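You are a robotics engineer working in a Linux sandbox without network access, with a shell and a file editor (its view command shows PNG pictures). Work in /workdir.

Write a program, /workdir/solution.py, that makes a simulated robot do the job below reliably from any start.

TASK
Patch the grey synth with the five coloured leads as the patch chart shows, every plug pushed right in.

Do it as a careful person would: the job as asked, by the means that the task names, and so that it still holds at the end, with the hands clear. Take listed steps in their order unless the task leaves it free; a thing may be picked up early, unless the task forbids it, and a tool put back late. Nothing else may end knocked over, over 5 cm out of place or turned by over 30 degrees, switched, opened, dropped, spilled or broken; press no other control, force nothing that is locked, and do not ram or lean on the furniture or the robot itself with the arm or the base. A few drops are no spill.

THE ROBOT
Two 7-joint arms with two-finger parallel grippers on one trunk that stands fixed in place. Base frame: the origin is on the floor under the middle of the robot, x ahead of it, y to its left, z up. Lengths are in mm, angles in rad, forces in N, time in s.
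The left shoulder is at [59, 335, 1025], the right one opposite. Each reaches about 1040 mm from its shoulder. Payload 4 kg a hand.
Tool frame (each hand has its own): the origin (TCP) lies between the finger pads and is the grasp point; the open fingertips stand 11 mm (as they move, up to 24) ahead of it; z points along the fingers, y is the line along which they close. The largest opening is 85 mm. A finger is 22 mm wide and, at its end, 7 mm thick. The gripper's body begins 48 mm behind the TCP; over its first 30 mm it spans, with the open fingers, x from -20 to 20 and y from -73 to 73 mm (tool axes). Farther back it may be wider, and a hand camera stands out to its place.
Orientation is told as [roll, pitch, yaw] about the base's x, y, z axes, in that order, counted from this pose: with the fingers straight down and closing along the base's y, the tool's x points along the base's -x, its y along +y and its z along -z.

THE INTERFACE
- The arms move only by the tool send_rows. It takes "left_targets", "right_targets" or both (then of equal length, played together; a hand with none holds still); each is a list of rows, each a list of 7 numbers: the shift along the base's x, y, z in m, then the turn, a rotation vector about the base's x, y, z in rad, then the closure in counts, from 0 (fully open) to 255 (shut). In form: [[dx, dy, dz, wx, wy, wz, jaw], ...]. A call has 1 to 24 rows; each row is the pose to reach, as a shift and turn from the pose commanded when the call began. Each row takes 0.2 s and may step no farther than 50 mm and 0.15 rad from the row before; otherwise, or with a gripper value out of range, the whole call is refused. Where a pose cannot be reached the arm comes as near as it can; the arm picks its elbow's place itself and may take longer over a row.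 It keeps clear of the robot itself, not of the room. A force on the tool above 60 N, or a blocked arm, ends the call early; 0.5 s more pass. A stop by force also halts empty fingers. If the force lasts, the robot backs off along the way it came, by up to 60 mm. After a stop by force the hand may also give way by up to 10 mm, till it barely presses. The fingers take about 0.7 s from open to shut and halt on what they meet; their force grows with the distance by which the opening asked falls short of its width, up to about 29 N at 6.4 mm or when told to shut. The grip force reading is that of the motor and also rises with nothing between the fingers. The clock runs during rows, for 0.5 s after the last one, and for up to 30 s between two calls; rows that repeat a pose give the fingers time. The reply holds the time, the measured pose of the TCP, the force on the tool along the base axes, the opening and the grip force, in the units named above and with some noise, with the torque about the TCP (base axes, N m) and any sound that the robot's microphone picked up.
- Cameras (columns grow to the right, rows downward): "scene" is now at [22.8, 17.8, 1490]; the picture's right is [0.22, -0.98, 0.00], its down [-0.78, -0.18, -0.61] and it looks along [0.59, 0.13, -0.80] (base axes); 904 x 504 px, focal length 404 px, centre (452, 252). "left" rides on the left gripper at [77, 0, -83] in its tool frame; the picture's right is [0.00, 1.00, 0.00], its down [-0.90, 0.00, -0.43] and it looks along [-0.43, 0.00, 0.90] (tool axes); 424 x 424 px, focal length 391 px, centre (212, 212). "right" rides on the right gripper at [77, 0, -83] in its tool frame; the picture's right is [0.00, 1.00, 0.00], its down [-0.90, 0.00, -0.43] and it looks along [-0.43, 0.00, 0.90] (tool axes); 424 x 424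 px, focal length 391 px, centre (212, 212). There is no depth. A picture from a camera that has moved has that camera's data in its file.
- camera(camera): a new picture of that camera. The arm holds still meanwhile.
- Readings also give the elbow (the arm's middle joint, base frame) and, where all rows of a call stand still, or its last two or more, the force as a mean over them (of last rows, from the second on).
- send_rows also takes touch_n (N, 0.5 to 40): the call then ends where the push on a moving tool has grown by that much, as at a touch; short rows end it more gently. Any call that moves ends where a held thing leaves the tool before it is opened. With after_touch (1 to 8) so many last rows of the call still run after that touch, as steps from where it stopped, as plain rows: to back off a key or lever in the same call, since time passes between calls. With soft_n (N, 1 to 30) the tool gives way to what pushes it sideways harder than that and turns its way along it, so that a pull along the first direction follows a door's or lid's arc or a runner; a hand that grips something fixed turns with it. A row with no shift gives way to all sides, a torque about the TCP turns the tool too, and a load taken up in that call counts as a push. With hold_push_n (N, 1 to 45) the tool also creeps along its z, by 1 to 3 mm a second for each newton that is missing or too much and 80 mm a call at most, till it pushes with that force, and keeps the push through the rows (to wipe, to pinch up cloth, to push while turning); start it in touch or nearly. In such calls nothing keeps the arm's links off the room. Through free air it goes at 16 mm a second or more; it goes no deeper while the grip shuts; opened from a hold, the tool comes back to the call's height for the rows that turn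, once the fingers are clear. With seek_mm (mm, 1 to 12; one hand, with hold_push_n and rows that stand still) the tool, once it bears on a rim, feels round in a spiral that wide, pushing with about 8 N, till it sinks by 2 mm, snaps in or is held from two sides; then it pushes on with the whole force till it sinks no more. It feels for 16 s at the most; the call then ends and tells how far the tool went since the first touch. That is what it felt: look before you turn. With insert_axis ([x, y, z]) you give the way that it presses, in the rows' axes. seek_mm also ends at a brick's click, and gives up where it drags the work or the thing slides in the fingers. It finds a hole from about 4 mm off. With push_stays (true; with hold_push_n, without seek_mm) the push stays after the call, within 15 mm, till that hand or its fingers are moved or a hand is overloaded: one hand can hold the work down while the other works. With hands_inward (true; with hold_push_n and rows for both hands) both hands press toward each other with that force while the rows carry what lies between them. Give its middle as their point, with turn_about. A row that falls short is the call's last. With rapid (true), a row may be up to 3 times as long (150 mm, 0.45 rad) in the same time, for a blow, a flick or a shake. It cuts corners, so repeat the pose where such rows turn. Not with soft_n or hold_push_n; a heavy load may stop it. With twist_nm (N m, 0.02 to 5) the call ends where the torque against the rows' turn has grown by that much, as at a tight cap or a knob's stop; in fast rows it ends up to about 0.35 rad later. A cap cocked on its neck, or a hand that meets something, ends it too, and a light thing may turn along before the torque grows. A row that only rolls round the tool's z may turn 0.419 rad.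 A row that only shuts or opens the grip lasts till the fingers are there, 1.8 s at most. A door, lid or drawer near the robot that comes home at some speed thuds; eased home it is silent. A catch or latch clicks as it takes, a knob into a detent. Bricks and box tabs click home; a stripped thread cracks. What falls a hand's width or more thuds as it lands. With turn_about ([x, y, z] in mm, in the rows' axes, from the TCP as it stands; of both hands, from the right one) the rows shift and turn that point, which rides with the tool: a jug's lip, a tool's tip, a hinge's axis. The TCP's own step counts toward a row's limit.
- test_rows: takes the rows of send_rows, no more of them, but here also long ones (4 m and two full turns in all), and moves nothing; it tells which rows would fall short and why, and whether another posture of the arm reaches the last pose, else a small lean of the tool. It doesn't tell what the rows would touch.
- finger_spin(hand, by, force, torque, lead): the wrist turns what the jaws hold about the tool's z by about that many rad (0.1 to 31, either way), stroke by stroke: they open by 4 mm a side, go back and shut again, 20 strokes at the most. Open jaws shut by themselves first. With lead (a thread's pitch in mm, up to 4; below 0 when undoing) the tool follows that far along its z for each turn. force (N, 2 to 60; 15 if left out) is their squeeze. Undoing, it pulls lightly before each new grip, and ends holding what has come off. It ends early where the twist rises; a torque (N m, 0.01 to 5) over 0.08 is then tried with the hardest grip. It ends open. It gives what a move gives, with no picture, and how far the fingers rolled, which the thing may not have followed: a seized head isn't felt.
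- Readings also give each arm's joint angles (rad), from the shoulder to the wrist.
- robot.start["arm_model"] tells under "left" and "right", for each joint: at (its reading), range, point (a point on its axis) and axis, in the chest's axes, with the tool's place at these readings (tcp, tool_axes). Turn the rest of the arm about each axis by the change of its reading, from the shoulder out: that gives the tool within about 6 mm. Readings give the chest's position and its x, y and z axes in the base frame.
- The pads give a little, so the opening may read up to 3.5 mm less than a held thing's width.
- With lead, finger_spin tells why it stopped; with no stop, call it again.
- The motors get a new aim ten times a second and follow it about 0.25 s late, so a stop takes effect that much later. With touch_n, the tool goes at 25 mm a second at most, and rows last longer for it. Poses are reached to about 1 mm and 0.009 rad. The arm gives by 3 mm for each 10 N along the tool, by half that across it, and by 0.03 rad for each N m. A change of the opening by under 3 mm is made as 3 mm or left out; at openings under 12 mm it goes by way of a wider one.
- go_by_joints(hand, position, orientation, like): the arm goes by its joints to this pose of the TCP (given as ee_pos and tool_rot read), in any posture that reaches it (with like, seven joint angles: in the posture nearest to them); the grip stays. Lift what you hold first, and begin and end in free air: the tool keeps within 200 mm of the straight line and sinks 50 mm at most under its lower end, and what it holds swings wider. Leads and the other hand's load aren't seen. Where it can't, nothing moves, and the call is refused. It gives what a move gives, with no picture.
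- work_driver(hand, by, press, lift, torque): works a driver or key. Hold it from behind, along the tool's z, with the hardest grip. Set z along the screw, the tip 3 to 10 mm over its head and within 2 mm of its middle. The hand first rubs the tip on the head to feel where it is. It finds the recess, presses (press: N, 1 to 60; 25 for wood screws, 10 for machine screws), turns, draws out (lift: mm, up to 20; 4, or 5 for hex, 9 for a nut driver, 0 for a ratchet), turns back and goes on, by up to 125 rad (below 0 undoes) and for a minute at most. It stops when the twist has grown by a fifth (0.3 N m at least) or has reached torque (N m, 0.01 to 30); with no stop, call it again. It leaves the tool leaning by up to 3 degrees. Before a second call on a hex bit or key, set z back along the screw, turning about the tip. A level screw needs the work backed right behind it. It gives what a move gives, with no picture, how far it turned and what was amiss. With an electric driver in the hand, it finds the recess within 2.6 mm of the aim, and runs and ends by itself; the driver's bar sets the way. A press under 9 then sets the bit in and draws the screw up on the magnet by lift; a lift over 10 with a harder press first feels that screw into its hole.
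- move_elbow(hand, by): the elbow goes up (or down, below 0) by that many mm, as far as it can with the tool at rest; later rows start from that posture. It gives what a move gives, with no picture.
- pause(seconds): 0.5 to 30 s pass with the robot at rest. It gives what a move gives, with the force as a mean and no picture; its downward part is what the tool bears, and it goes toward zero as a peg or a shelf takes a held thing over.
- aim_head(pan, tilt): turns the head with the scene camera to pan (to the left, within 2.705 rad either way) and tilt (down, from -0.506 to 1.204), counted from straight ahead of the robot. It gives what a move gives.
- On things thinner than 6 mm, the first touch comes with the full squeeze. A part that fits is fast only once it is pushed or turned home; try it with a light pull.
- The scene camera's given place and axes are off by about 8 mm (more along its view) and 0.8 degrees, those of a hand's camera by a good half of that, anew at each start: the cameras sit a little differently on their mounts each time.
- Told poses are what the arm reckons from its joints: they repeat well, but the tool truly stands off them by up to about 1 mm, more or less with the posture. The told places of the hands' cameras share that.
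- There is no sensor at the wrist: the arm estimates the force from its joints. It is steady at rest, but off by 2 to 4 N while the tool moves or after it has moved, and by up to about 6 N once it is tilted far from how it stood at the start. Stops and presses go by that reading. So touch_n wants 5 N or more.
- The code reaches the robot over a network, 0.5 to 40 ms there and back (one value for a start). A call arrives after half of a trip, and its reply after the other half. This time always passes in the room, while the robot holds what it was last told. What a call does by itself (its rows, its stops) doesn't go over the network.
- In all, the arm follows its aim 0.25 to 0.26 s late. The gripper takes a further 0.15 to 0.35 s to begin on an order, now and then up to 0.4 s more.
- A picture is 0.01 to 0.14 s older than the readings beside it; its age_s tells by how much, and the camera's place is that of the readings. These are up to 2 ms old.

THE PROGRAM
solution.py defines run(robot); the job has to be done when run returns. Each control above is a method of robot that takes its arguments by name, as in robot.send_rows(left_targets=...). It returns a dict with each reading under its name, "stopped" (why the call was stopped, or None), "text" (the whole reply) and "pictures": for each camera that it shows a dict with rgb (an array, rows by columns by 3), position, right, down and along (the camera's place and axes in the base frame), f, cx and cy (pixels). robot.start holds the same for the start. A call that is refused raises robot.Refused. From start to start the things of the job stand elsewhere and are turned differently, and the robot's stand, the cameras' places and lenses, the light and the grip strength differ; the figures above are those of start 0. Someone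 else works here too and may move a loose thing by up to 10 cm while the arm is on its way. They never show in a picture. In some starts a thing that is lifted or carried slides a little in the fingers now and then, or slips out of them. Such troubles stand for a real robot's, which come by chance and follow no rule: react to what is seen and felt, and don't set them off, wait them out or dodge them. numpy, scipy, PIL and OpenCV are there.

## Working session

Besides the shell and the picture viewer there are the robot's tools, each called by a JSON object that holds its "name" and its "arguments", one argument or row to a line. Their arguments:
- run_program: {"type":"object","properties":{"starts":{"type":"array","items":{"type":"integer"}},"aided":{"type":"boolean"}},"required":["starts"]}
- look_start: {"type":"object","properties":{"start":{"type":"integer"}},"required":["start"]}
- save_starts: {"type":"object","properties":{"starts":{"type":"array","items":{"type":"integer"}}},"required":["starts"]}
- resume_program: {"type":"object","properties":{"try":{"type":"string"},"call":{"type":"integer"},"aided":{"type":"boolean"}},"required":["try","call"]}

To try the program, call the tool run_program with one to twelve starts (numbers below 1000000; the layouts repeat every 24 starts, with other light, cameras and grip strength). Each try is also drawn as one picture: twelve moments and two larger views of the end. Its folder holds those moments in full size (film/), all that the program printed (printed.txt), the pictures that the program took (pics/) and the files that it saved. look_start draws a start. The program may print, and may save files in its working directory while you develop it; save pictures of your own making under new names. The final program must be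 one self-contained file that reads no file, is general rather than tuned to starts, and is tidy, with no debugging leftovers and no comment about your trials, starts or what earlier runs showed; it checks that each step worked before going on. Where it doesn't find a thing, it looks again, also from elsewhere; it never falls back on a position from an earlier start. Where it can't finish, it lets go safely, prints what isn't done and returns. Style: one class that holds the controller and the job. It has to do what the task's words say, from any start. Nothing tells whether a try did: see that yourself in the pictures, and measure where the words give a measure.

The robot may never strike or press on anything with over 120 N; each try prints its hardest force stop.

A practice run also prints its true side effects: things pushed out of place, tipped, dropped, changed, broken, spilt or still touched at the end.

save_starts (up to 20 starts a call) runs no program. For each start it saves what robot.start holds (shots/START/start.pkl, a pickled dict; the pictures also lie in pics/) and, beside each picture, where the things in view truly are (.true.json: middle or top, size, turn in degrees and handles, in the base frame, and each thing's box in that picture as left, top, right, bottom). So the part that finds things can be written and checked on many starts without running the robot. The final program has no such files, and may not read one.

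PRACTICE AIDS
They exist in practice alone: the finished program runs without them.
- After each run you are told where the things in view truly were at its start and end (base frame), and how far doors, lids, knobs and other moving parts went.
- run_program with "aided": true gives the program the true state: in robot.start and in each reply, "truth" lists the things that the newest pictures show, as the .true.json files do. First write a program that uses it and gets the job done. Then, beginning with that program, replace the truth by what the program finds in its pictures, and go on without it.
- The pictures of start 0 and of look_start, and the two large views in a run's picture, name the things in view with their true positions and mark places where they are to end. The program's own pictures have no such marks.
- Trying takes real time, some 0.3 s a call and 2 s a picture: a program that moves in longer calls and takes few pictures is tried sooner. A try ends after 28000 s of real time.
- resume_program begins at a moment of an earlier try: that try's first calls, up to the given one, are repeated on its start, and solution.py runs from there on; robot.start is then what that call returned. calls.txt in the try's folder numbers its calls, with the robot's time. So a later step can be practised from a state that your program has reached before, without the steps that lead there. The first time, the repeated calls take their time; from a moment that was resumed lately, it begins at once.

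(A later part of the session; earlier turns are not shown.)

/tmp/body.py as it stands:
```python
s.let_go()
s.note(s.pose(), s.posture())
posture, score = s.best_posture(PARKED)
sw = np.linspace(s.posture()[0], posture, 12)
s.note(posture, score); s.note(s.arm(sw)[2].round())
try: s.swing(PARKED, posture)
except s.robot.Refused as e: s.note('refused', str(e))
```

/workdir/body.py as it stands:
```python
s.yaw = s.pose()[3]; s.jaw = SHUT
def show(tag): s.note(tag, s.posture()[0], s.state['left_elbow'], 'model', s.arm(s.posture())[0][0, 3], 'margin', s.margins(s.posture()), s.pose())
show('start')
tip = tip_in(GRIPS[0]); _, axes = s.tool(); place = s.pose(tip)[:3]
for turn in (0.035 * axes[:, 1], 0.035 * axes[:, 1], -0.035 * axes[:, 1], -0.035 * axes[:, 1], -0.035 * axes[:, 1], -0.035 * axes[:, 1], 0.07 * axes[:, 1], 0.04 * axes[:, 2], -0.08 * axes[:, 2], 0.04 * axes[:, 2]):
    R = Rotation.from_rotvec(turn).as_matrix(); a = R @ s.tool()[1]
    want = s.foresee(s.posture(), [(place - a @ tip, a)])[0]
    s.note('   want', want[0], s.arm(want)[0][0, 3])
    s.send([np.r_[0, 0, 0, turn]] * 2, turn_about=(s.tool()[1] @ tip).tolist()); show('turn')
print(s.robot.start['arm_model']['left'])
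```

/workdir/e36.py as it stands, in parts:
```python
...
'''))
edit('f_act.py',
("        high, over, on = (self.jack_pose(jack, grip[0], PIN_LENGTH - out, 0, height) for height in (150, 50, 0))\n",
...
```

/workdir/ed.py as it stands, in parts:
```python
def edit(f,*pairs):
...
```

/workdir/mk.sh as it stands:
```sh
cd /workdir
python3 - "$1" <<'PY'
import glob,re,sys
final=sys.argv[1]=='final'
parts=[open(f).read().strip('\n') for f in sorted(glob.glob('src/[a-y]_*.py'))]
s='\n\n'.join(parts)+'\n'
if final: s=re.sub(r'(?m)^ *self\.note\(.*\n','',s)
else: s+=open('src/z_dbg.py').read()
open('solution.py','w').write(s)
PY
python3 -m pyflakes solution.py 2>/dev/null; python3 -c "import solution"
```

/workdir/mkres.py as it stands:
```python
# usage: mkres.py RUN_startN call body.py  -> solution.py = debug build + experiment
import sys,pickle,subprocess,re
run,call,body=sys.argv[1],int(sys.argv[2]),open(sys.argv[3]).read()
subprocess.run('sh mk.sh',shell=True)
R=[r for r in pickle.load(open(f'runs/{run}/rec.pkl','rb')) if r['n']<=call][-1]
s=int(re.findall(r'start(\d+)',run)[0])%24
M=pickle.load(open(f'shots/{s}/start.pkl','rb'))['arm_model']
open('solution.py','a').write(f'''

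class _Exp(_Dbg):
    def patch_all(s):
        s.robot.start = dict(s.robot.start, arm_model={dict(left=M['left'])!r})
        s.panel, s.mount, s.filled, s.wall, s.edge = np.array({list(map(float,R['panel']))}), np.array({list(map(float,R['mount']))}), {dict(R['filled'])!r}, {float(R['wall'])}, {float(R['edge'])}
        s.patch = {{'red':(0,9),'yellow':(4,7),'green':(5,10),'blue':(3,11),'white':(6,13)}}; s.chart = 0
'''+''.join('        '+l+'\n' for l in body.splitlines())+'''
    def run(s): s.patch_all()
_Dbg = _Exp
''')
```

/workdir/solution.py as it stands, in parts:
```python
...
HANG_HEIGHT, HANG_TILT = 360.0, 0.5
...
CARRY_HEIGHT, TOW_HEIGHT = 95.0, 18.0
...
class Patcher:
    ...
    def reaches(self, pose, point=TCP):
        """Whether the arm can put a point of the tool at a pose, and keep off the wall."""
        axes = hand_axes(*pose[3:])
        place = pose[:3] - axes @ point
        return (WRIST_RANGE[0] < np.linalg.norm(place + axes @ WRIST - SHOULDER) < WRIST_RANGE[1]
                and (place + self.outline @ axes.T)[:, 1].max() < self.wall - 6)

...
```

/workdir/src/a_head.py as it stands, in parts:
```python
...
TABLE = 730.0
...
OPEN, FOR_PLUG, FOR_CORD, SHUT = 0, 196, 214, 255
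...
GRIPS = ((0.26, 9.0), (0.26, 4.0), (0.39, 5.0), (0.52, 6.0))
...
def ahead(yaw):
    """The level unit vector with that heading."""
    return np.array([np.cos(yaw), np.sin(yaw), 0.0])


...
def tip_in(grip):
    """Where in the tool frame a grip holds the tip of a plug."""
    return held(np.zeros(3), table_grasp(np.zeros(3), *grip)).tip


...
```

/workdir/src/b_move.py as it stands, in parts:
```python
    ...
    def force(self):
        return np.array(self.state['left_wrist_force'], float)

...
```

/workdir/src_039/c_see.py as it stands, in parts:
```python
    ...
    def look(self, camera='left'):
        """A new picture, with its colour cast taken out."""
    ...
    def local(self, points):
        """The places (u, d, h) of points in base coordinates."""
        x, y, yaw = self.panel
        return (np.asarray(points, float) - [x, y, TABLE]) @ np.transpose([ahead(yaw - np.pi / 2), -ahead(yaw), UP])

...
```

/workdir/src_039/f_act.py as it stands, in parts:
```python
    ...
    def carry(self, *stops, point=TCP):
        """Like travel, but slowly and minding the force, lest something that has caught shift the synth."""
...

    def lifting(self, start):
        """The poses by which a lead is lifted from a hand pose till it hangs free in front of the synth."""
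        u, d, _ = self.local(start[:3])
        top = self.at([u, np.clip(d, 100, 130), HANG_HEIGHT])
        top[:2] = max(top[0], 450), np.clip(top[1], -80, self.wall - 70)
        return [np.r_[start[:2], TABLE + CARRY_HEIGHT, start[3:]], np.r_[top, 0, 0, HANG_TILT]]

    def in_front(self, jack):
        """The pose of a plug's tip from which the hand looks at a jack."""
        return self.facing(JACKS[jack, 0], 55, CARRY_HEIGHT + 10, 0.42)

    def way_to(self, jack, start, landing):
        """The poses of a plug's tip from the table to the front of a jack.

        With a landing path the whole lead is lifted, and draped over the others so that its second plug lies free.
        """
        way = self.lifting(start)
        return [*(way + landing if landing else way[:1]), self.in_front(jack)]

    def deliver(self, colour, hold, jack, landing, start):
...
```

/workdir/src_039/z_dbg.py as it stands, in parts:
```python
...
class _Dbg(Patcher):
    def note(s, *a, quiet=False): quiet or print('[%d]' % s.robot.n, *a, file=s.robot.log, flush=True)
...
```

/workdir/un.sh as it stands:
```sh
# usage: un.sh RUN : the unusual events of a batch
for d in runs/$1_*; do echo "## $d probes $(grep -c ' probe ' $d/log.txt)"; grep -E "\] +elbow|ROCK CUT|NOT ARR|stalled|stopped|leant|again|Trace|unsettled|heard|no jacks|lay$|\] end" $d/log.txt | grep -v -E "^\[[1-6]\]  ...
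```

```bash
cd /workdir && grep -rl leant runs/033_start150376 | head; ls runs/033_start150376 | grep -v map; sh mk.sh final && awk 'length>120' solution.py; wc solution.py; grep -n -E "note|debug|print|#" solution.py | cut -c1-170
```

```text
runs/033_start150376/log.txt
runs/033_start150376/solution.py
runs/033_start150376/rec.pkl
calls.txt
film
film.png
log.txt
pics
printed.txt
rec.pkl
solution.py
 1299  8877 72031 solution.py
21:# The hand, in its tool frame.
27:# Cross-sections (z, x from, x to, half-width in y) of the nearly shut hand and wrist, and of the camera.
31:# Ways to take a plug, the best first: the hand's tilt, and how far ahead of the plug's middle the fingers reach.
36:# The left arm: how near and far its wrist can be from the shoulder, and the room that its elbow needs.
39:AMPLE, MM_A_RAD = 65.0, 200.0     # a posture's margin that is enough, and what a joint's angle counts for in it
41:PARKED = np.array([360.0, 340.0, 1120.0, 0.0, 0.0, 0.0])      # clear of the work and of the head camera's view
43:# The synth. Jacks 0 to 6 are the upper row and 7 to 13 the lower one, each from the left.
47:# How unsure the panel's x, y and yaw and the hand camera's seat are: at first, and once they have been measured.
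50:# The chart draws the panel enlarged on a leaning card, its upper jacks at this height.
53:# A plug, along its axis from its middle.
57:# A lead that is held by one plug: the height at which it hangs free, and where the tip of the other one then is.
60:LEASH = 225.0           # how far from the cord's end at a jack its other end may be laid
63:TOW_LIMIT = 320.0       # the least x to which a cord is towed
65:PUSH_FORCE = 24.0       # more would shift the synth
66:ROCK = 0.07             # by how much the hand tilts to and fro while it pushes
67:SAG = 1.2               # how far the pin's tip dips under a light push
68:# Where the pin feels for a jack (right, up), and the dips that a plug may have in the fingers.
72:ROOM = 18.0             # free space that the fingers need beside a plug's axis
74:# Where the table is mapped from: how far to either side, in front of the panel and up.
77:# Hue, its tolerance and the saturation of the coloured leads.
245:        self.yaw = 0.0                # the hand's last yaw, which tells which way round it has turned
246:        self.mount = np.zeros(6)      # how the hand camera truly sits: shift and turn in its own axes
247:        self.panel = None             # x, y and yaw of the foot of the panel's middle
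248:        self.chart = None             # x, y and yaw of the drawing on the chart
249:        self.patch = {}               # colour: its two jacks
250:        self.filled = {}              # jack: colour
251:        self.proud = []               # the jacks whose plugs stood out when last looked at
252:        self.checked = True           # whether the synth and its plugs are known to be as noted
253:        self.popped = False           # whether a plug was heard coming out since they were looked at
254:        self.wall = SHOULDER[1] + 120     # the y of the wall on the left; taken as close till it is seen
255:        self.edge = None              # the x of the table's front edge
256:        self.offsets = [SAG / 2 * UP]     # from jacks as seen to where the pin was best aimed
258:        self.attempts = []            # (colour, place) of each plug or cord that has been tried for
259:        self.drapes = []              # (colour, place) from which each lead has been let down
260:        self.setbacks = dict.fromkeys(COLOURS, 0)     # how often each lead had to be laid out or was not found
261:        self.presses = [0] * len(JACKS)               # how often the plug in each jack has been pressed again
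264:    # ------------------------------------------------------------------ moving
434:    # ------------------------------------------------------------------ pictures
465:    # ------------------------------------------------------------------ the synth
654:    # ------------------------------------------------------------------ the leads on the table
752:    # ------------------------------------------------------------------ choosing what to do
831:                kink = max(0, -side * across - 40) / 150      # a cord that is taken back across stays by the panel
952:            lag = unit(unit(leg) - 0.7 * unit(corners[2] - corners[1]))       # the stiff cord trails only a little
973:    # ------------------------------------------------------------------ handling a plug
995:            self.nudge(-1.5 * UP)     # a cord is so thin that the fingertips have to touch the table
1212:    # ------------------------------------------------------------------ the job
1290:            print(f'Stopped: {trouble}.')
1293:                print(f'Not done: the {colour} lead has a plug that is not right in.')
```

```bash
cd /workdir && cat > /tmp/lift.py <<'EOF'
import sys
V=sys.argv[1]
print(f'''s.jaw = SHUT
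tip = tip_in(GRIPS[0]); start = s.pose(tip); u, d, h = s.local(start[:3]); s.note(u, d, h, start[3:])
first, top = s.lifting(start)
V = {V!r}
if V == 'A': way = [first, top]
if V == 'C': way = [np.r_[first[:5], 0.55], top]
if V == 'B': way = [np.r_[first[:3], s.panel[2], 0, 0.5], top]
if V == 'D': way = [np.r_[first[:5], 0.5], np.r_[first[:2] + 40 * ahead(first[3])[:2], TABLE + 200, first[3], 0, 0.6], top]
F = []
poses = np.concatenate([np.linspace(a, b, 2 + int(abs(a[2] - b[2]) / 25))[1:] for a, b in zip([start] + way, way)])
f0 = s.force()
for pose in poses:
    ok = s.carry(pose, point=tip); s.note(V, round(pose[2] - TABLE), s.force() - f0, s.state['left_grip_width'])
    if not ok: break
s.look()
''')
EOF
python3 /tmp/lift.py A > /tmp/body.py; python3 mkres.py 036_start200008 345 /tmp/body.py
```

```text
(no output)
```

{"name": "resume_program", "arguments": {
  "try": "036_start200008",
  "call": 345
}}

```text
start 200008: the program ran to its end; ended at 730 s after 8 calls; force stops 0; side effects: patch red lead b is still touched; picture: runs/041_start200008/film.png
truly, at the start (base frame, mm): green patch lead middle [573.0, 385.0, 733.0]; green plug middle [666.0, 374.0, 736.0], turned -109.0 degrees; green plug middle [653.0, 335.0, 736.0], turned -109.0 degrees; red patch lead middle [462.0, 271.0, 733.0]; red plug middle [553.0, 245.0, 736.0], turned -119.0 degrees; red plug middle [532.0, 208.0, 736.0], turned -119.0 degrees; white patch lead middle [438.0, 120.0, 733.0]; white plug middle [530.0, 136.0, 736.0], turned -93.0 degrees; white plug middle [529.0, 94.0, 736.0], turned -93.0 degrees; yellow patch lead middle [561.0, -124.0, 733.0]; yellow plug middle [627.0, -58.0, 736.0], turned -58.0 degrees; yellow plug middle [650.0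, -93.0, 736.0], turned -58.0 degrees; blue patch lead middle [467.0, -146.0, 733.0]; blue plug middle [531.0, -78.0, 736.0], turned -56.0 degrees; blue plug middle [554.0, -113.0, 736.0], turned -57.0 degrees; black piano key middle [477.0, -696.0, 744.0], turned -93.0 degrees
truly, at the end (base frame, mm): green patch lead middle [513.0, 98.0, 761.0]; green plug middle [598.0, 133.0, 767.0], turned -89.0 degrees; green plug middle [600.0, 76.0, 802.0], turned -88.0 degrees; red patch lead middle [463.0, 228.0, 786.0]; red plug middle [553.0, 247.0, 737.0], turned -91.0 degrees; red plug middle [523.0, 205.0, 884.0], turned -117.0 degrees; white patch lead middle [515.0, 24.0, 773.0]; white plug middle [601.0, 19.0, 767.0], turned -89.0 degrees; white plug middle [600.0, 38.0, 802.0], turned 91.0 degrees; yellow patch lead middle [531.0, 195.0, 826.0]; yellow plug middle [595.0, 247.0, 768.0], turned -88.0 degrees; yellow plug middle [598.0, 115.0, 803.0], turned -91.0 degrees; blue patch lead middle [514.0, 119.0, 769.0]; blue plug middle [599.0, 95.0, 767.0], turned -89.0 degrees; blue plug middle [598.0, 152.0, 802.0], turned -88.0 degrees; patch synth middle [659.0, 144.0, 780.0], turned -89.0 degrees
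filled 8 time 729.6 attempts 0
```

```bash
cd /workdir && cat runs/041_*/log.txt | cut -c1-160; python3 /tmp/lift.py B > /tmp/body.py; python3 mkres.py 036_start200008 345 /tmp/body.py
```

```text
[0] -53.17863908782386 54.06943029562613 6.100922609825034 [-0.52  0.    0.26]
[1] A 28 [-0.2 -0.2 -0.6] 12.1
[2] A 51 [-0.3 -0.4 -1. ] 12.1
[3] A 73 [ 0.8  1.5 -0.4] 12.1
[4] A 95 [-0.2  1.8  1.1] 12.1
[5] A 119 [ 0.1  1.2 -0.3] 12.1
[6] A 143 [ 1.6 -0.2 -2.3] 12.1
   [7] stopped in row 2 (left hand): the force on the tool changed by as much as was asked; the commanded pose now li []
[7]    NOT ARRIVED [541.58 194.8  897.27  -0.38   0.     0.33] [544.96 195.36 886.11  -0.4    0.     0.32] [ 0.5   0.37  0.35  2.   -0.39  0.52  0.53] [197.0, 2
[7]    stalled [ 1.3 -1.4 -0.9] 12.1
[7] A 167 [ 2.   0.1 -0.9] 12.1
[8] end 729.6 real 19 elbow -216 8
```

{"name": "resume_program", "arguments": {
  "try": "036_start200008",
  "call": 345
}}

```text
start 200008: the program ran to its end; ended at 745 s after 16 calls; force stops 0; side effects: patch red lead b is still touched; picture: runs/042_start200008/film.png
truly, at the start (base frame, mm): green patch lead middle [573.0, 385.0, 733.0]; green plug middle [666.0, 374.0, 736.0], turned -109.0 degrees; green plug middle [653.0, 335.0, 736.0], turned -109.0 degrees; red patch lead middle [462.0, 271.0, 733.0]; red plug middle [553.0, 245.0, 736.0], turned -119.0 degrees; red plug middle [532.0, 208.0, 736.0], turned -119.0 degrees; white patch lead middle [438.0, 120.0, 733.0]; white plug middle [530.0, 136.0, 736.0], turned -93.0 degrees; white plug middle [529.0, 94.0, 736.0], turned -93.0 degrees; yellow patch lead middle [561.0, -124.0, 733.0]; yellow plug middle [627.0, -58.0, 736.0], turned -58.0 degrees; yellow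 plug middle [650.0, -93.0, 736.0], turned -58.0 degrees; blue patch lead middle [467.0, -146.0, 733.0]; blue plug middle [531.0, -78.0, 736.0], turned -56.0 degrees; blue plug middle [554.0, -113.0, 736.0], turned -57.0 degrees; black piano key middle [477.0, -696.0, 744.0], turned -93.0 degrees
truly, at the end (base frame, mm): green patch lead middle [514.0, 98.0, 761.0]; green plug middle [598.0, 133.0, 767.0], turned -89.0 degrees; green plug middle [600.0, 76.0, 802.0], turned -88.0 degrees; red patch lead middle [434.0, 184.0, 954.0]; red plug middle [441.0, 193.0, 794.0], turned 77.0 degrees; red plug middle [483.0, 194.0, 1083.0], turned -90.0 degrees; white patch lead middle [515.0, 24.0, 773.0]; white plug middle [601.0, 19.0, 767.0], turned -89.0 degrees; white plug middle [600.0, 38.0, 802.0], turned 91.0 degrees; yellow patch lead middle [512.0, 176.0, 771.0]; yellow plug middle [595.0, 247.0, 767.0], turned -88.0 degrees; yellow plug middle [599.0, 114.0, 802.0], turned -89.0 degrees; blue patch lead middle [514.0, 119.0, 768.0]; blue plug middle [599.0, 95.0, 767.0], turned -89.0 degrees; blue plug middle [598.0, 152.0, 802.0], turned -88.0 degrees; patch synth middle [659.0, 144.0, 780.0], turned -89.0 degrees
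filled 8 time 745.0 attempts 0
```

```bash
cd /workdir && cat runs/042_*/log.txt | cut -c1-160
```

```text
[0] -53.17863908782386 54.06943029562613 6.100922609825034 [-0.52  0.    0.26]
[1] B 28 [-0.3  0.  -0.6] 12.1
[2] B 51 [-0.6  0.1 -1. ] 12.1
[3] B 73 [ 0.6  2.4 -0.1] 12.1
[4] B 95 [-1.   2.1  1. ] 12.1
[5] B 119 [-0.1  2.1  0.6] 12.1
[6] B 143 [ 0.   0.9 -1. ] 12.1
[7] B 167 [ 2.1  1.9 -0.5] 12.1
[8] B 191 [ 0.7  1.2 -0.1] 12.1
[9] B 215 [ 0.3  1.  -0.7] 12.1
[10] B 240 [ 0.2  0.9 -2.1] 12.1
[11] B 264 [-0.9  1.5 -2.8] 12.1
[12] B 288 [ 0.3  1.6 -2. ] 12.1
[13] B 312 [ 0.1  2.4 -0.2] 12.1
[14] B 336 [ 0.5  2.6 -1.3] 12.1
[15] B 360 [-0.8  1.1 -1.4] 12.1
[16] end 745.0 real 34 elbow -209 8
```

```bash
cd /workdir && sed -i 's/first\[:5\], 0.55\]/first[:5], 0.5]/' /tmp/lift.py; python3 /tmp/lift.py C > /tmp/body.py; python3 mkres.py 036_start200008 345 /tmp/body.py; grep -h -A8 "== red 9 (-6" runs/033_start150376/log.txt runs/032_start1072/log.txt | grep -E "==|shut" | cut -c1-70
```

```text
[332] == red 9 (-68, 77, -31) room 20 landing [-223.  105.  360.]
[340] shut 12.1
[354] == red 9 (-64, 74, -30) room 27 landing [166. 105. 360.]
[364] shut 12.1
[404] == red 9 (-66, 78, -25) room 21 landing [-223.  105.  360.]
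[414] shut 12.2
[428] == red 9 (-62, 74, -20) room 29 landing [166. 105. 360.]
[438] shut 12.2
```

{"name": "resume_program", "arguments": {
  "try": "036_start200008",
  "call": 345
}}

```text
start 200008: the program ran to its end; ended at 745 s after 16 calls; force stops 0; side effects: patch red lead b is still touched; picture: runs/043_start200008/film.png
truly, at the start (base frame, mm): green patch lead middle [573.0, 385.0, 733.0]; green plug middle [666.0, 374.0, 736.0], turned -109.0 degrees; green plug middle [653.0, 335.0, 736.0], turned -109.0 degrees; red patch lead middle [462.0, 271.0, 733.0]; red plug middle [553.0, 245.0, 736.0], turned -119.0 degrees; red plug middle [532.0, 208.0, 736.0], turned -119.0 degrees; white patch lead middle [438.0, 120.0, 733.0]; white plug middle [530.0, 136.0, 736.0], turned -93.0 degrees; white plug middle [529.0, 94.0, 736.0], turned -93.0 degrees; yellow patch lead middle [561.0, -124.0, 733.0]; yellow plug middle [627.0, -58.0, 736.0], turned -58.0 degrees; yellow plug middle [650.0, -93.0, 736.0], turned -58.0 degrees; blue patch lead middle [467.0, -146.0, 733.0]; blue plug middle [531.0, -78.0, 736.0], turned -56.0 degrees; blue plug middle [554.0, -113.0, 736.0], turned -57.0 degrees; black piano key middle [477.0, -696.0, 744.0], turned -93.0 degrees
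truly, at the end (base frame, mm): green patch lead middle [513.0, 98.0, 761.0]; green plug middle [598.0, 133.0, 767.0], turned -89.0 degrees; green plug middle [600.0, 76.0, 802.0], turned -88.0 degrees; red patch lead middle [452.0, 189.0, 946.0]; red plug middle [472.0, 200.0, 787.0], turned 77.0 degrees; red plug middle [484.0, 194.0, 1084.0], turned -91.0 degrees; white patch lead middle [515.0, 24.0, 773.0]; white plug middle [601.0, 19.0, 767.0], turned -89.0 degrees; white plug middle [600.0, 38.0, 802.0], turned 91.0 degrees; yellow patch lead middle [513.0, 185.0, 798.0]; yellow plug middle [595.0, 247.0, 767.0], turned -88.0 degrees; yellow plug middle [598.0, 115.0, 802.0], turned -89.0 degrees; blue patch lead middle [514.0, 119.0, 768.0]; blue plug middle [599.0, 95.0, 767.0], turned -89.0 degrees; blue plug middle [598.0, 152.0, 802.0], turned -88.0 degrees; patch synth middle [659.0, 144.0, 780.0], turned -89.0 degrees
filled 8 time 744.9 attempts 0
```

```bash
cd /workdir && cat runs/043_*/log.txt | cut -c1-160
```

```text
[0] -53.17863908782386 54.06943029562613 6.100922609825034 [-0.52  0.    0.26]
[1] C 28 [-0.2 -0.1 -0.6] 12.1
[2] C 51 [ 0.2  0.1 -0.8] 12.1
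[3] C 73 [ 0.4  2.1 -0.2] 12.1
[4] C 95 [-0.1  0.8 -0.2] 12.1
[5] C 119 [ 0.1  1.4 -0.1] 12.1
[6] C 143 [ 0.2  1.3 -2.6] 12.1
[7] C 167 [ 1.3  1.9 -0.5] 12.1
[8] C 191 [0.  1.7 0. ] 12.1
[9] C 215 [-0.2  1.  -0.9] 12.1
[10] C 240 [-0.1  0.8 -2.1] 12.1
[11] C 264 [-0.7  0.7 -2.5] 12.1
[12] C 288 [ 0.1  1.6 -1.9] 12.1
[13] C 312 [-0.3  2.6 -0.5] 12.1
[14] C 336 [-0.4  2.8 -1.2] 12.1
[15] C 360 [-0.8  0.7 -1.6] 12.1
[16] end 744.9 real 38 elbow -115 8
```

{"name": "resume_program", "arguments": {
  "try": "033_start150376",
  "call": 364
}}

```text
start 150376: the program ran to its end; ended at 799 s after 16 calls; force stops 0; side effects: patch red lead b is still touched; picture: runs/044_start150376/film.png
truly, at the start (base frame, mm): green patch lead middle [573.0, 386.0, 733.0]; green plug middle [666.0, 375.0, 736.0], turned -109.0 degrees; green plug middle [652.0, 335.0, 736.0], turned -109.0 degrees; red patch lead middle [462.0, 271.0, 733.0]; red plug middle [553.0, 245.0, 736.0], turned -119.0 degrees; red plug middle [532.0, 209.0, 736.0], turned -119.0 degrees; white patch lead middle [438.0, 120.0, 733.0]; white plug middle [530.0, 136.0, 736.0], turned -93.0 degrees; white plug middle [529.0, 94.0, 736.0], turned -93.0 degrees; yellow patch lead middle [561.0, -124.0, 733.0]; yellow plug middle [627.0, -57.0, 736.0], turned -58.0 degrees; yellow plug middle [650.0, -93.0, 736.0], turned -58.0 degrees; blue patch lead middle [467.0, -146.0, 733.0]; blue plug middle [531.0, -78.0, 736.0], turned -56.0 degrees; blue plug middle [554.0, -113.0, 736.0], turned -57.0 degrees; patch synth middle [659.0, 145.0, 780.0], turned -89.0 degrees
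truly, at the end (base frame, mm): green patch lead middle [514.0, 98.0, 761.0]; green plug middle [598.0, 134.0, 767.0], turned -89.0 degrees; green plug middle [600.0, 77.0, 802.0], turned -88.0 degrees; red patch lead middle [451.0, 187.0, 949.0]; red plug middle [470.0, 200.0, 790.0], turned 93.0 degrees; red plug middle [483.0, 192.0, 1083.0], turned -88.0 degrees; white patch lead middle [514.0, 32.0, 764.0]; white plug middle [601.0, 39.0, 802.0], turned -89.0 degrees; white plug middle [601.0, 20.0, 767.0], turned -88.0 degrees; yellow patch lead middle [513.0, 186.0, 800.0]; yellow plug middle [594.0, 247.0, 767.0], turned -88.0 degrees; yellow plug middle [598.0, 115.0, 802.0], turned -89.0 degrees; blue patch lead middle [514.0, 120.0, 768.0]; blue plug middle [599.0, 96.0, 767.0], turned -89.0 degrees; blue plug middle [598.0, 152.0, 802.0], turned -88.0 degrees; patch synth middle [659.0, 145.0, 780.0], turned -88.0 degrees
filled 8 time 798.9 attempts 0
```

```bash
cd /workdir && cat runs/044_*/log.txt | cut -c1-160
```

```text
[0] -50.61685044254035 48.348452575991125 6.031388624307397 [-0.5  -0.    0.26]
[1] C 28 [ 1.   1.1 -4. ] 12.1
[2] C 51 [ 0.3  1.2 -2.8] 11.5
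[3] C 73 [-0.3  0.4 -3.4] 11.5
[4] C 95 [ 1.2  1.3 -3.3] 11.5
[5] C 119 [ 0.7  1.6 -4.5] 11.5
[6] C 143 [ 1.5  0.2 -5.1] 11.5
[7] C 167 [ 0.3  1.3 -3.2] 11.5
[8] C 191 [ 0.3  0.3 -3. ] 11.5
[9] C 215 [ 1.   1.3 -3.6] 11.5
[10] C 240 [ 0.6  0.6 -3.8] 11.5
[11] C 264 [ 1.5  0.6 -3.1] 11.5
[12] C 288 [ 0.   0.1 -3.8] 11.5
[13] C 312 [ 1.1  0.9 -4.4] 11.5
[14] C 336 [ 0.7  1.3 -4.4] 11.5
[15] C 360 [ 1.3  0.9 -3.7] 11.5
[16] end 798.9 real 39 elbow -117 8
```

```bash
cd /workdir && cat > /tmp/e5.py <<'EOF'
from ed import edit
edit('f_act.py',
("""    def lifting(self, start):
        \"\"\"The poses by which a lead is lifted from a hand pose till it hangs free in front of the synth.\"\"\"
        u, d, _ = self.local(start[:3])
""", """    def lifting(self, low):
        \"\"\"The poses by which a lead is lifted till it hangs free; the plug's tail dips, so that cords slide off it.\"\"\"
        u, d, _ = self.local(low[:3])
"""),
("""        return [np.r_[start[:2], TABLE + CARRY_HEIGHT, start[3:]], np.r_[top, 0, 0, HANG_TILT]]
""", """        dipped = np.r_[low[:5], max(low[5], HANG_TILT)]
        return [dipped if self.reaches(dipped, tip_in(GRIPS[0])) else low, np.r_[top, 0, 0, HANG_TILT]]
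"""),
("""        way = self.lifting(start)
        return [*(way + landing if landing else way[:1]), self.in_front(jack)]
""", """        low = np.r_[start[:2], TABLE + CARRY_HEIGHT, start[3:]]
        return [*(self.lifting(low) + landing if landing else [low]), self.in_front(jack)]
"""))
EOF
PYTHONPATH=/workdir python3 /tmp/e5.py && sh mk.sh final && awk 'length>120' solution.py; sh mk.sh; sed -i 's/ROCK CUT|/ROCK CUT|REFUSED|/; s/"\\] +elbow|/"\\] +elbow .* -> [0-9]|/' un.sh; cat un.sh; cp -r src src_045; python3 -c "
print([(s,s%24) for s in (264016,264040,264020,264021,264022,264023,264000,264001,264003,264004,264005,264006)])"
```

```text
# usage: un.sh RUN : the unusual events of a batch
for d in runs/$1_*; do echo "## $d probes $(grep -c ' probe ' $d/log.txt)"; grep -E "\] +elbow .* -> [0-9]|ROCK CUT|REFUSED|NOT ARR|stalled|stopped|leant|again|Trace|unsettled|heard|no jacks|lay$|\] end" $d/log.txt | grep -v -E "^\[[1-6]\] " | cut -c1-150; done
[(264016, 16), (264040, 16), (264020, 20), (264021, 21), (264022, 22), (264023, 23), (264000, 0), (264001, 1), (264003, 3), (264004, 4), (264005, 5), (264006, 6)]
```

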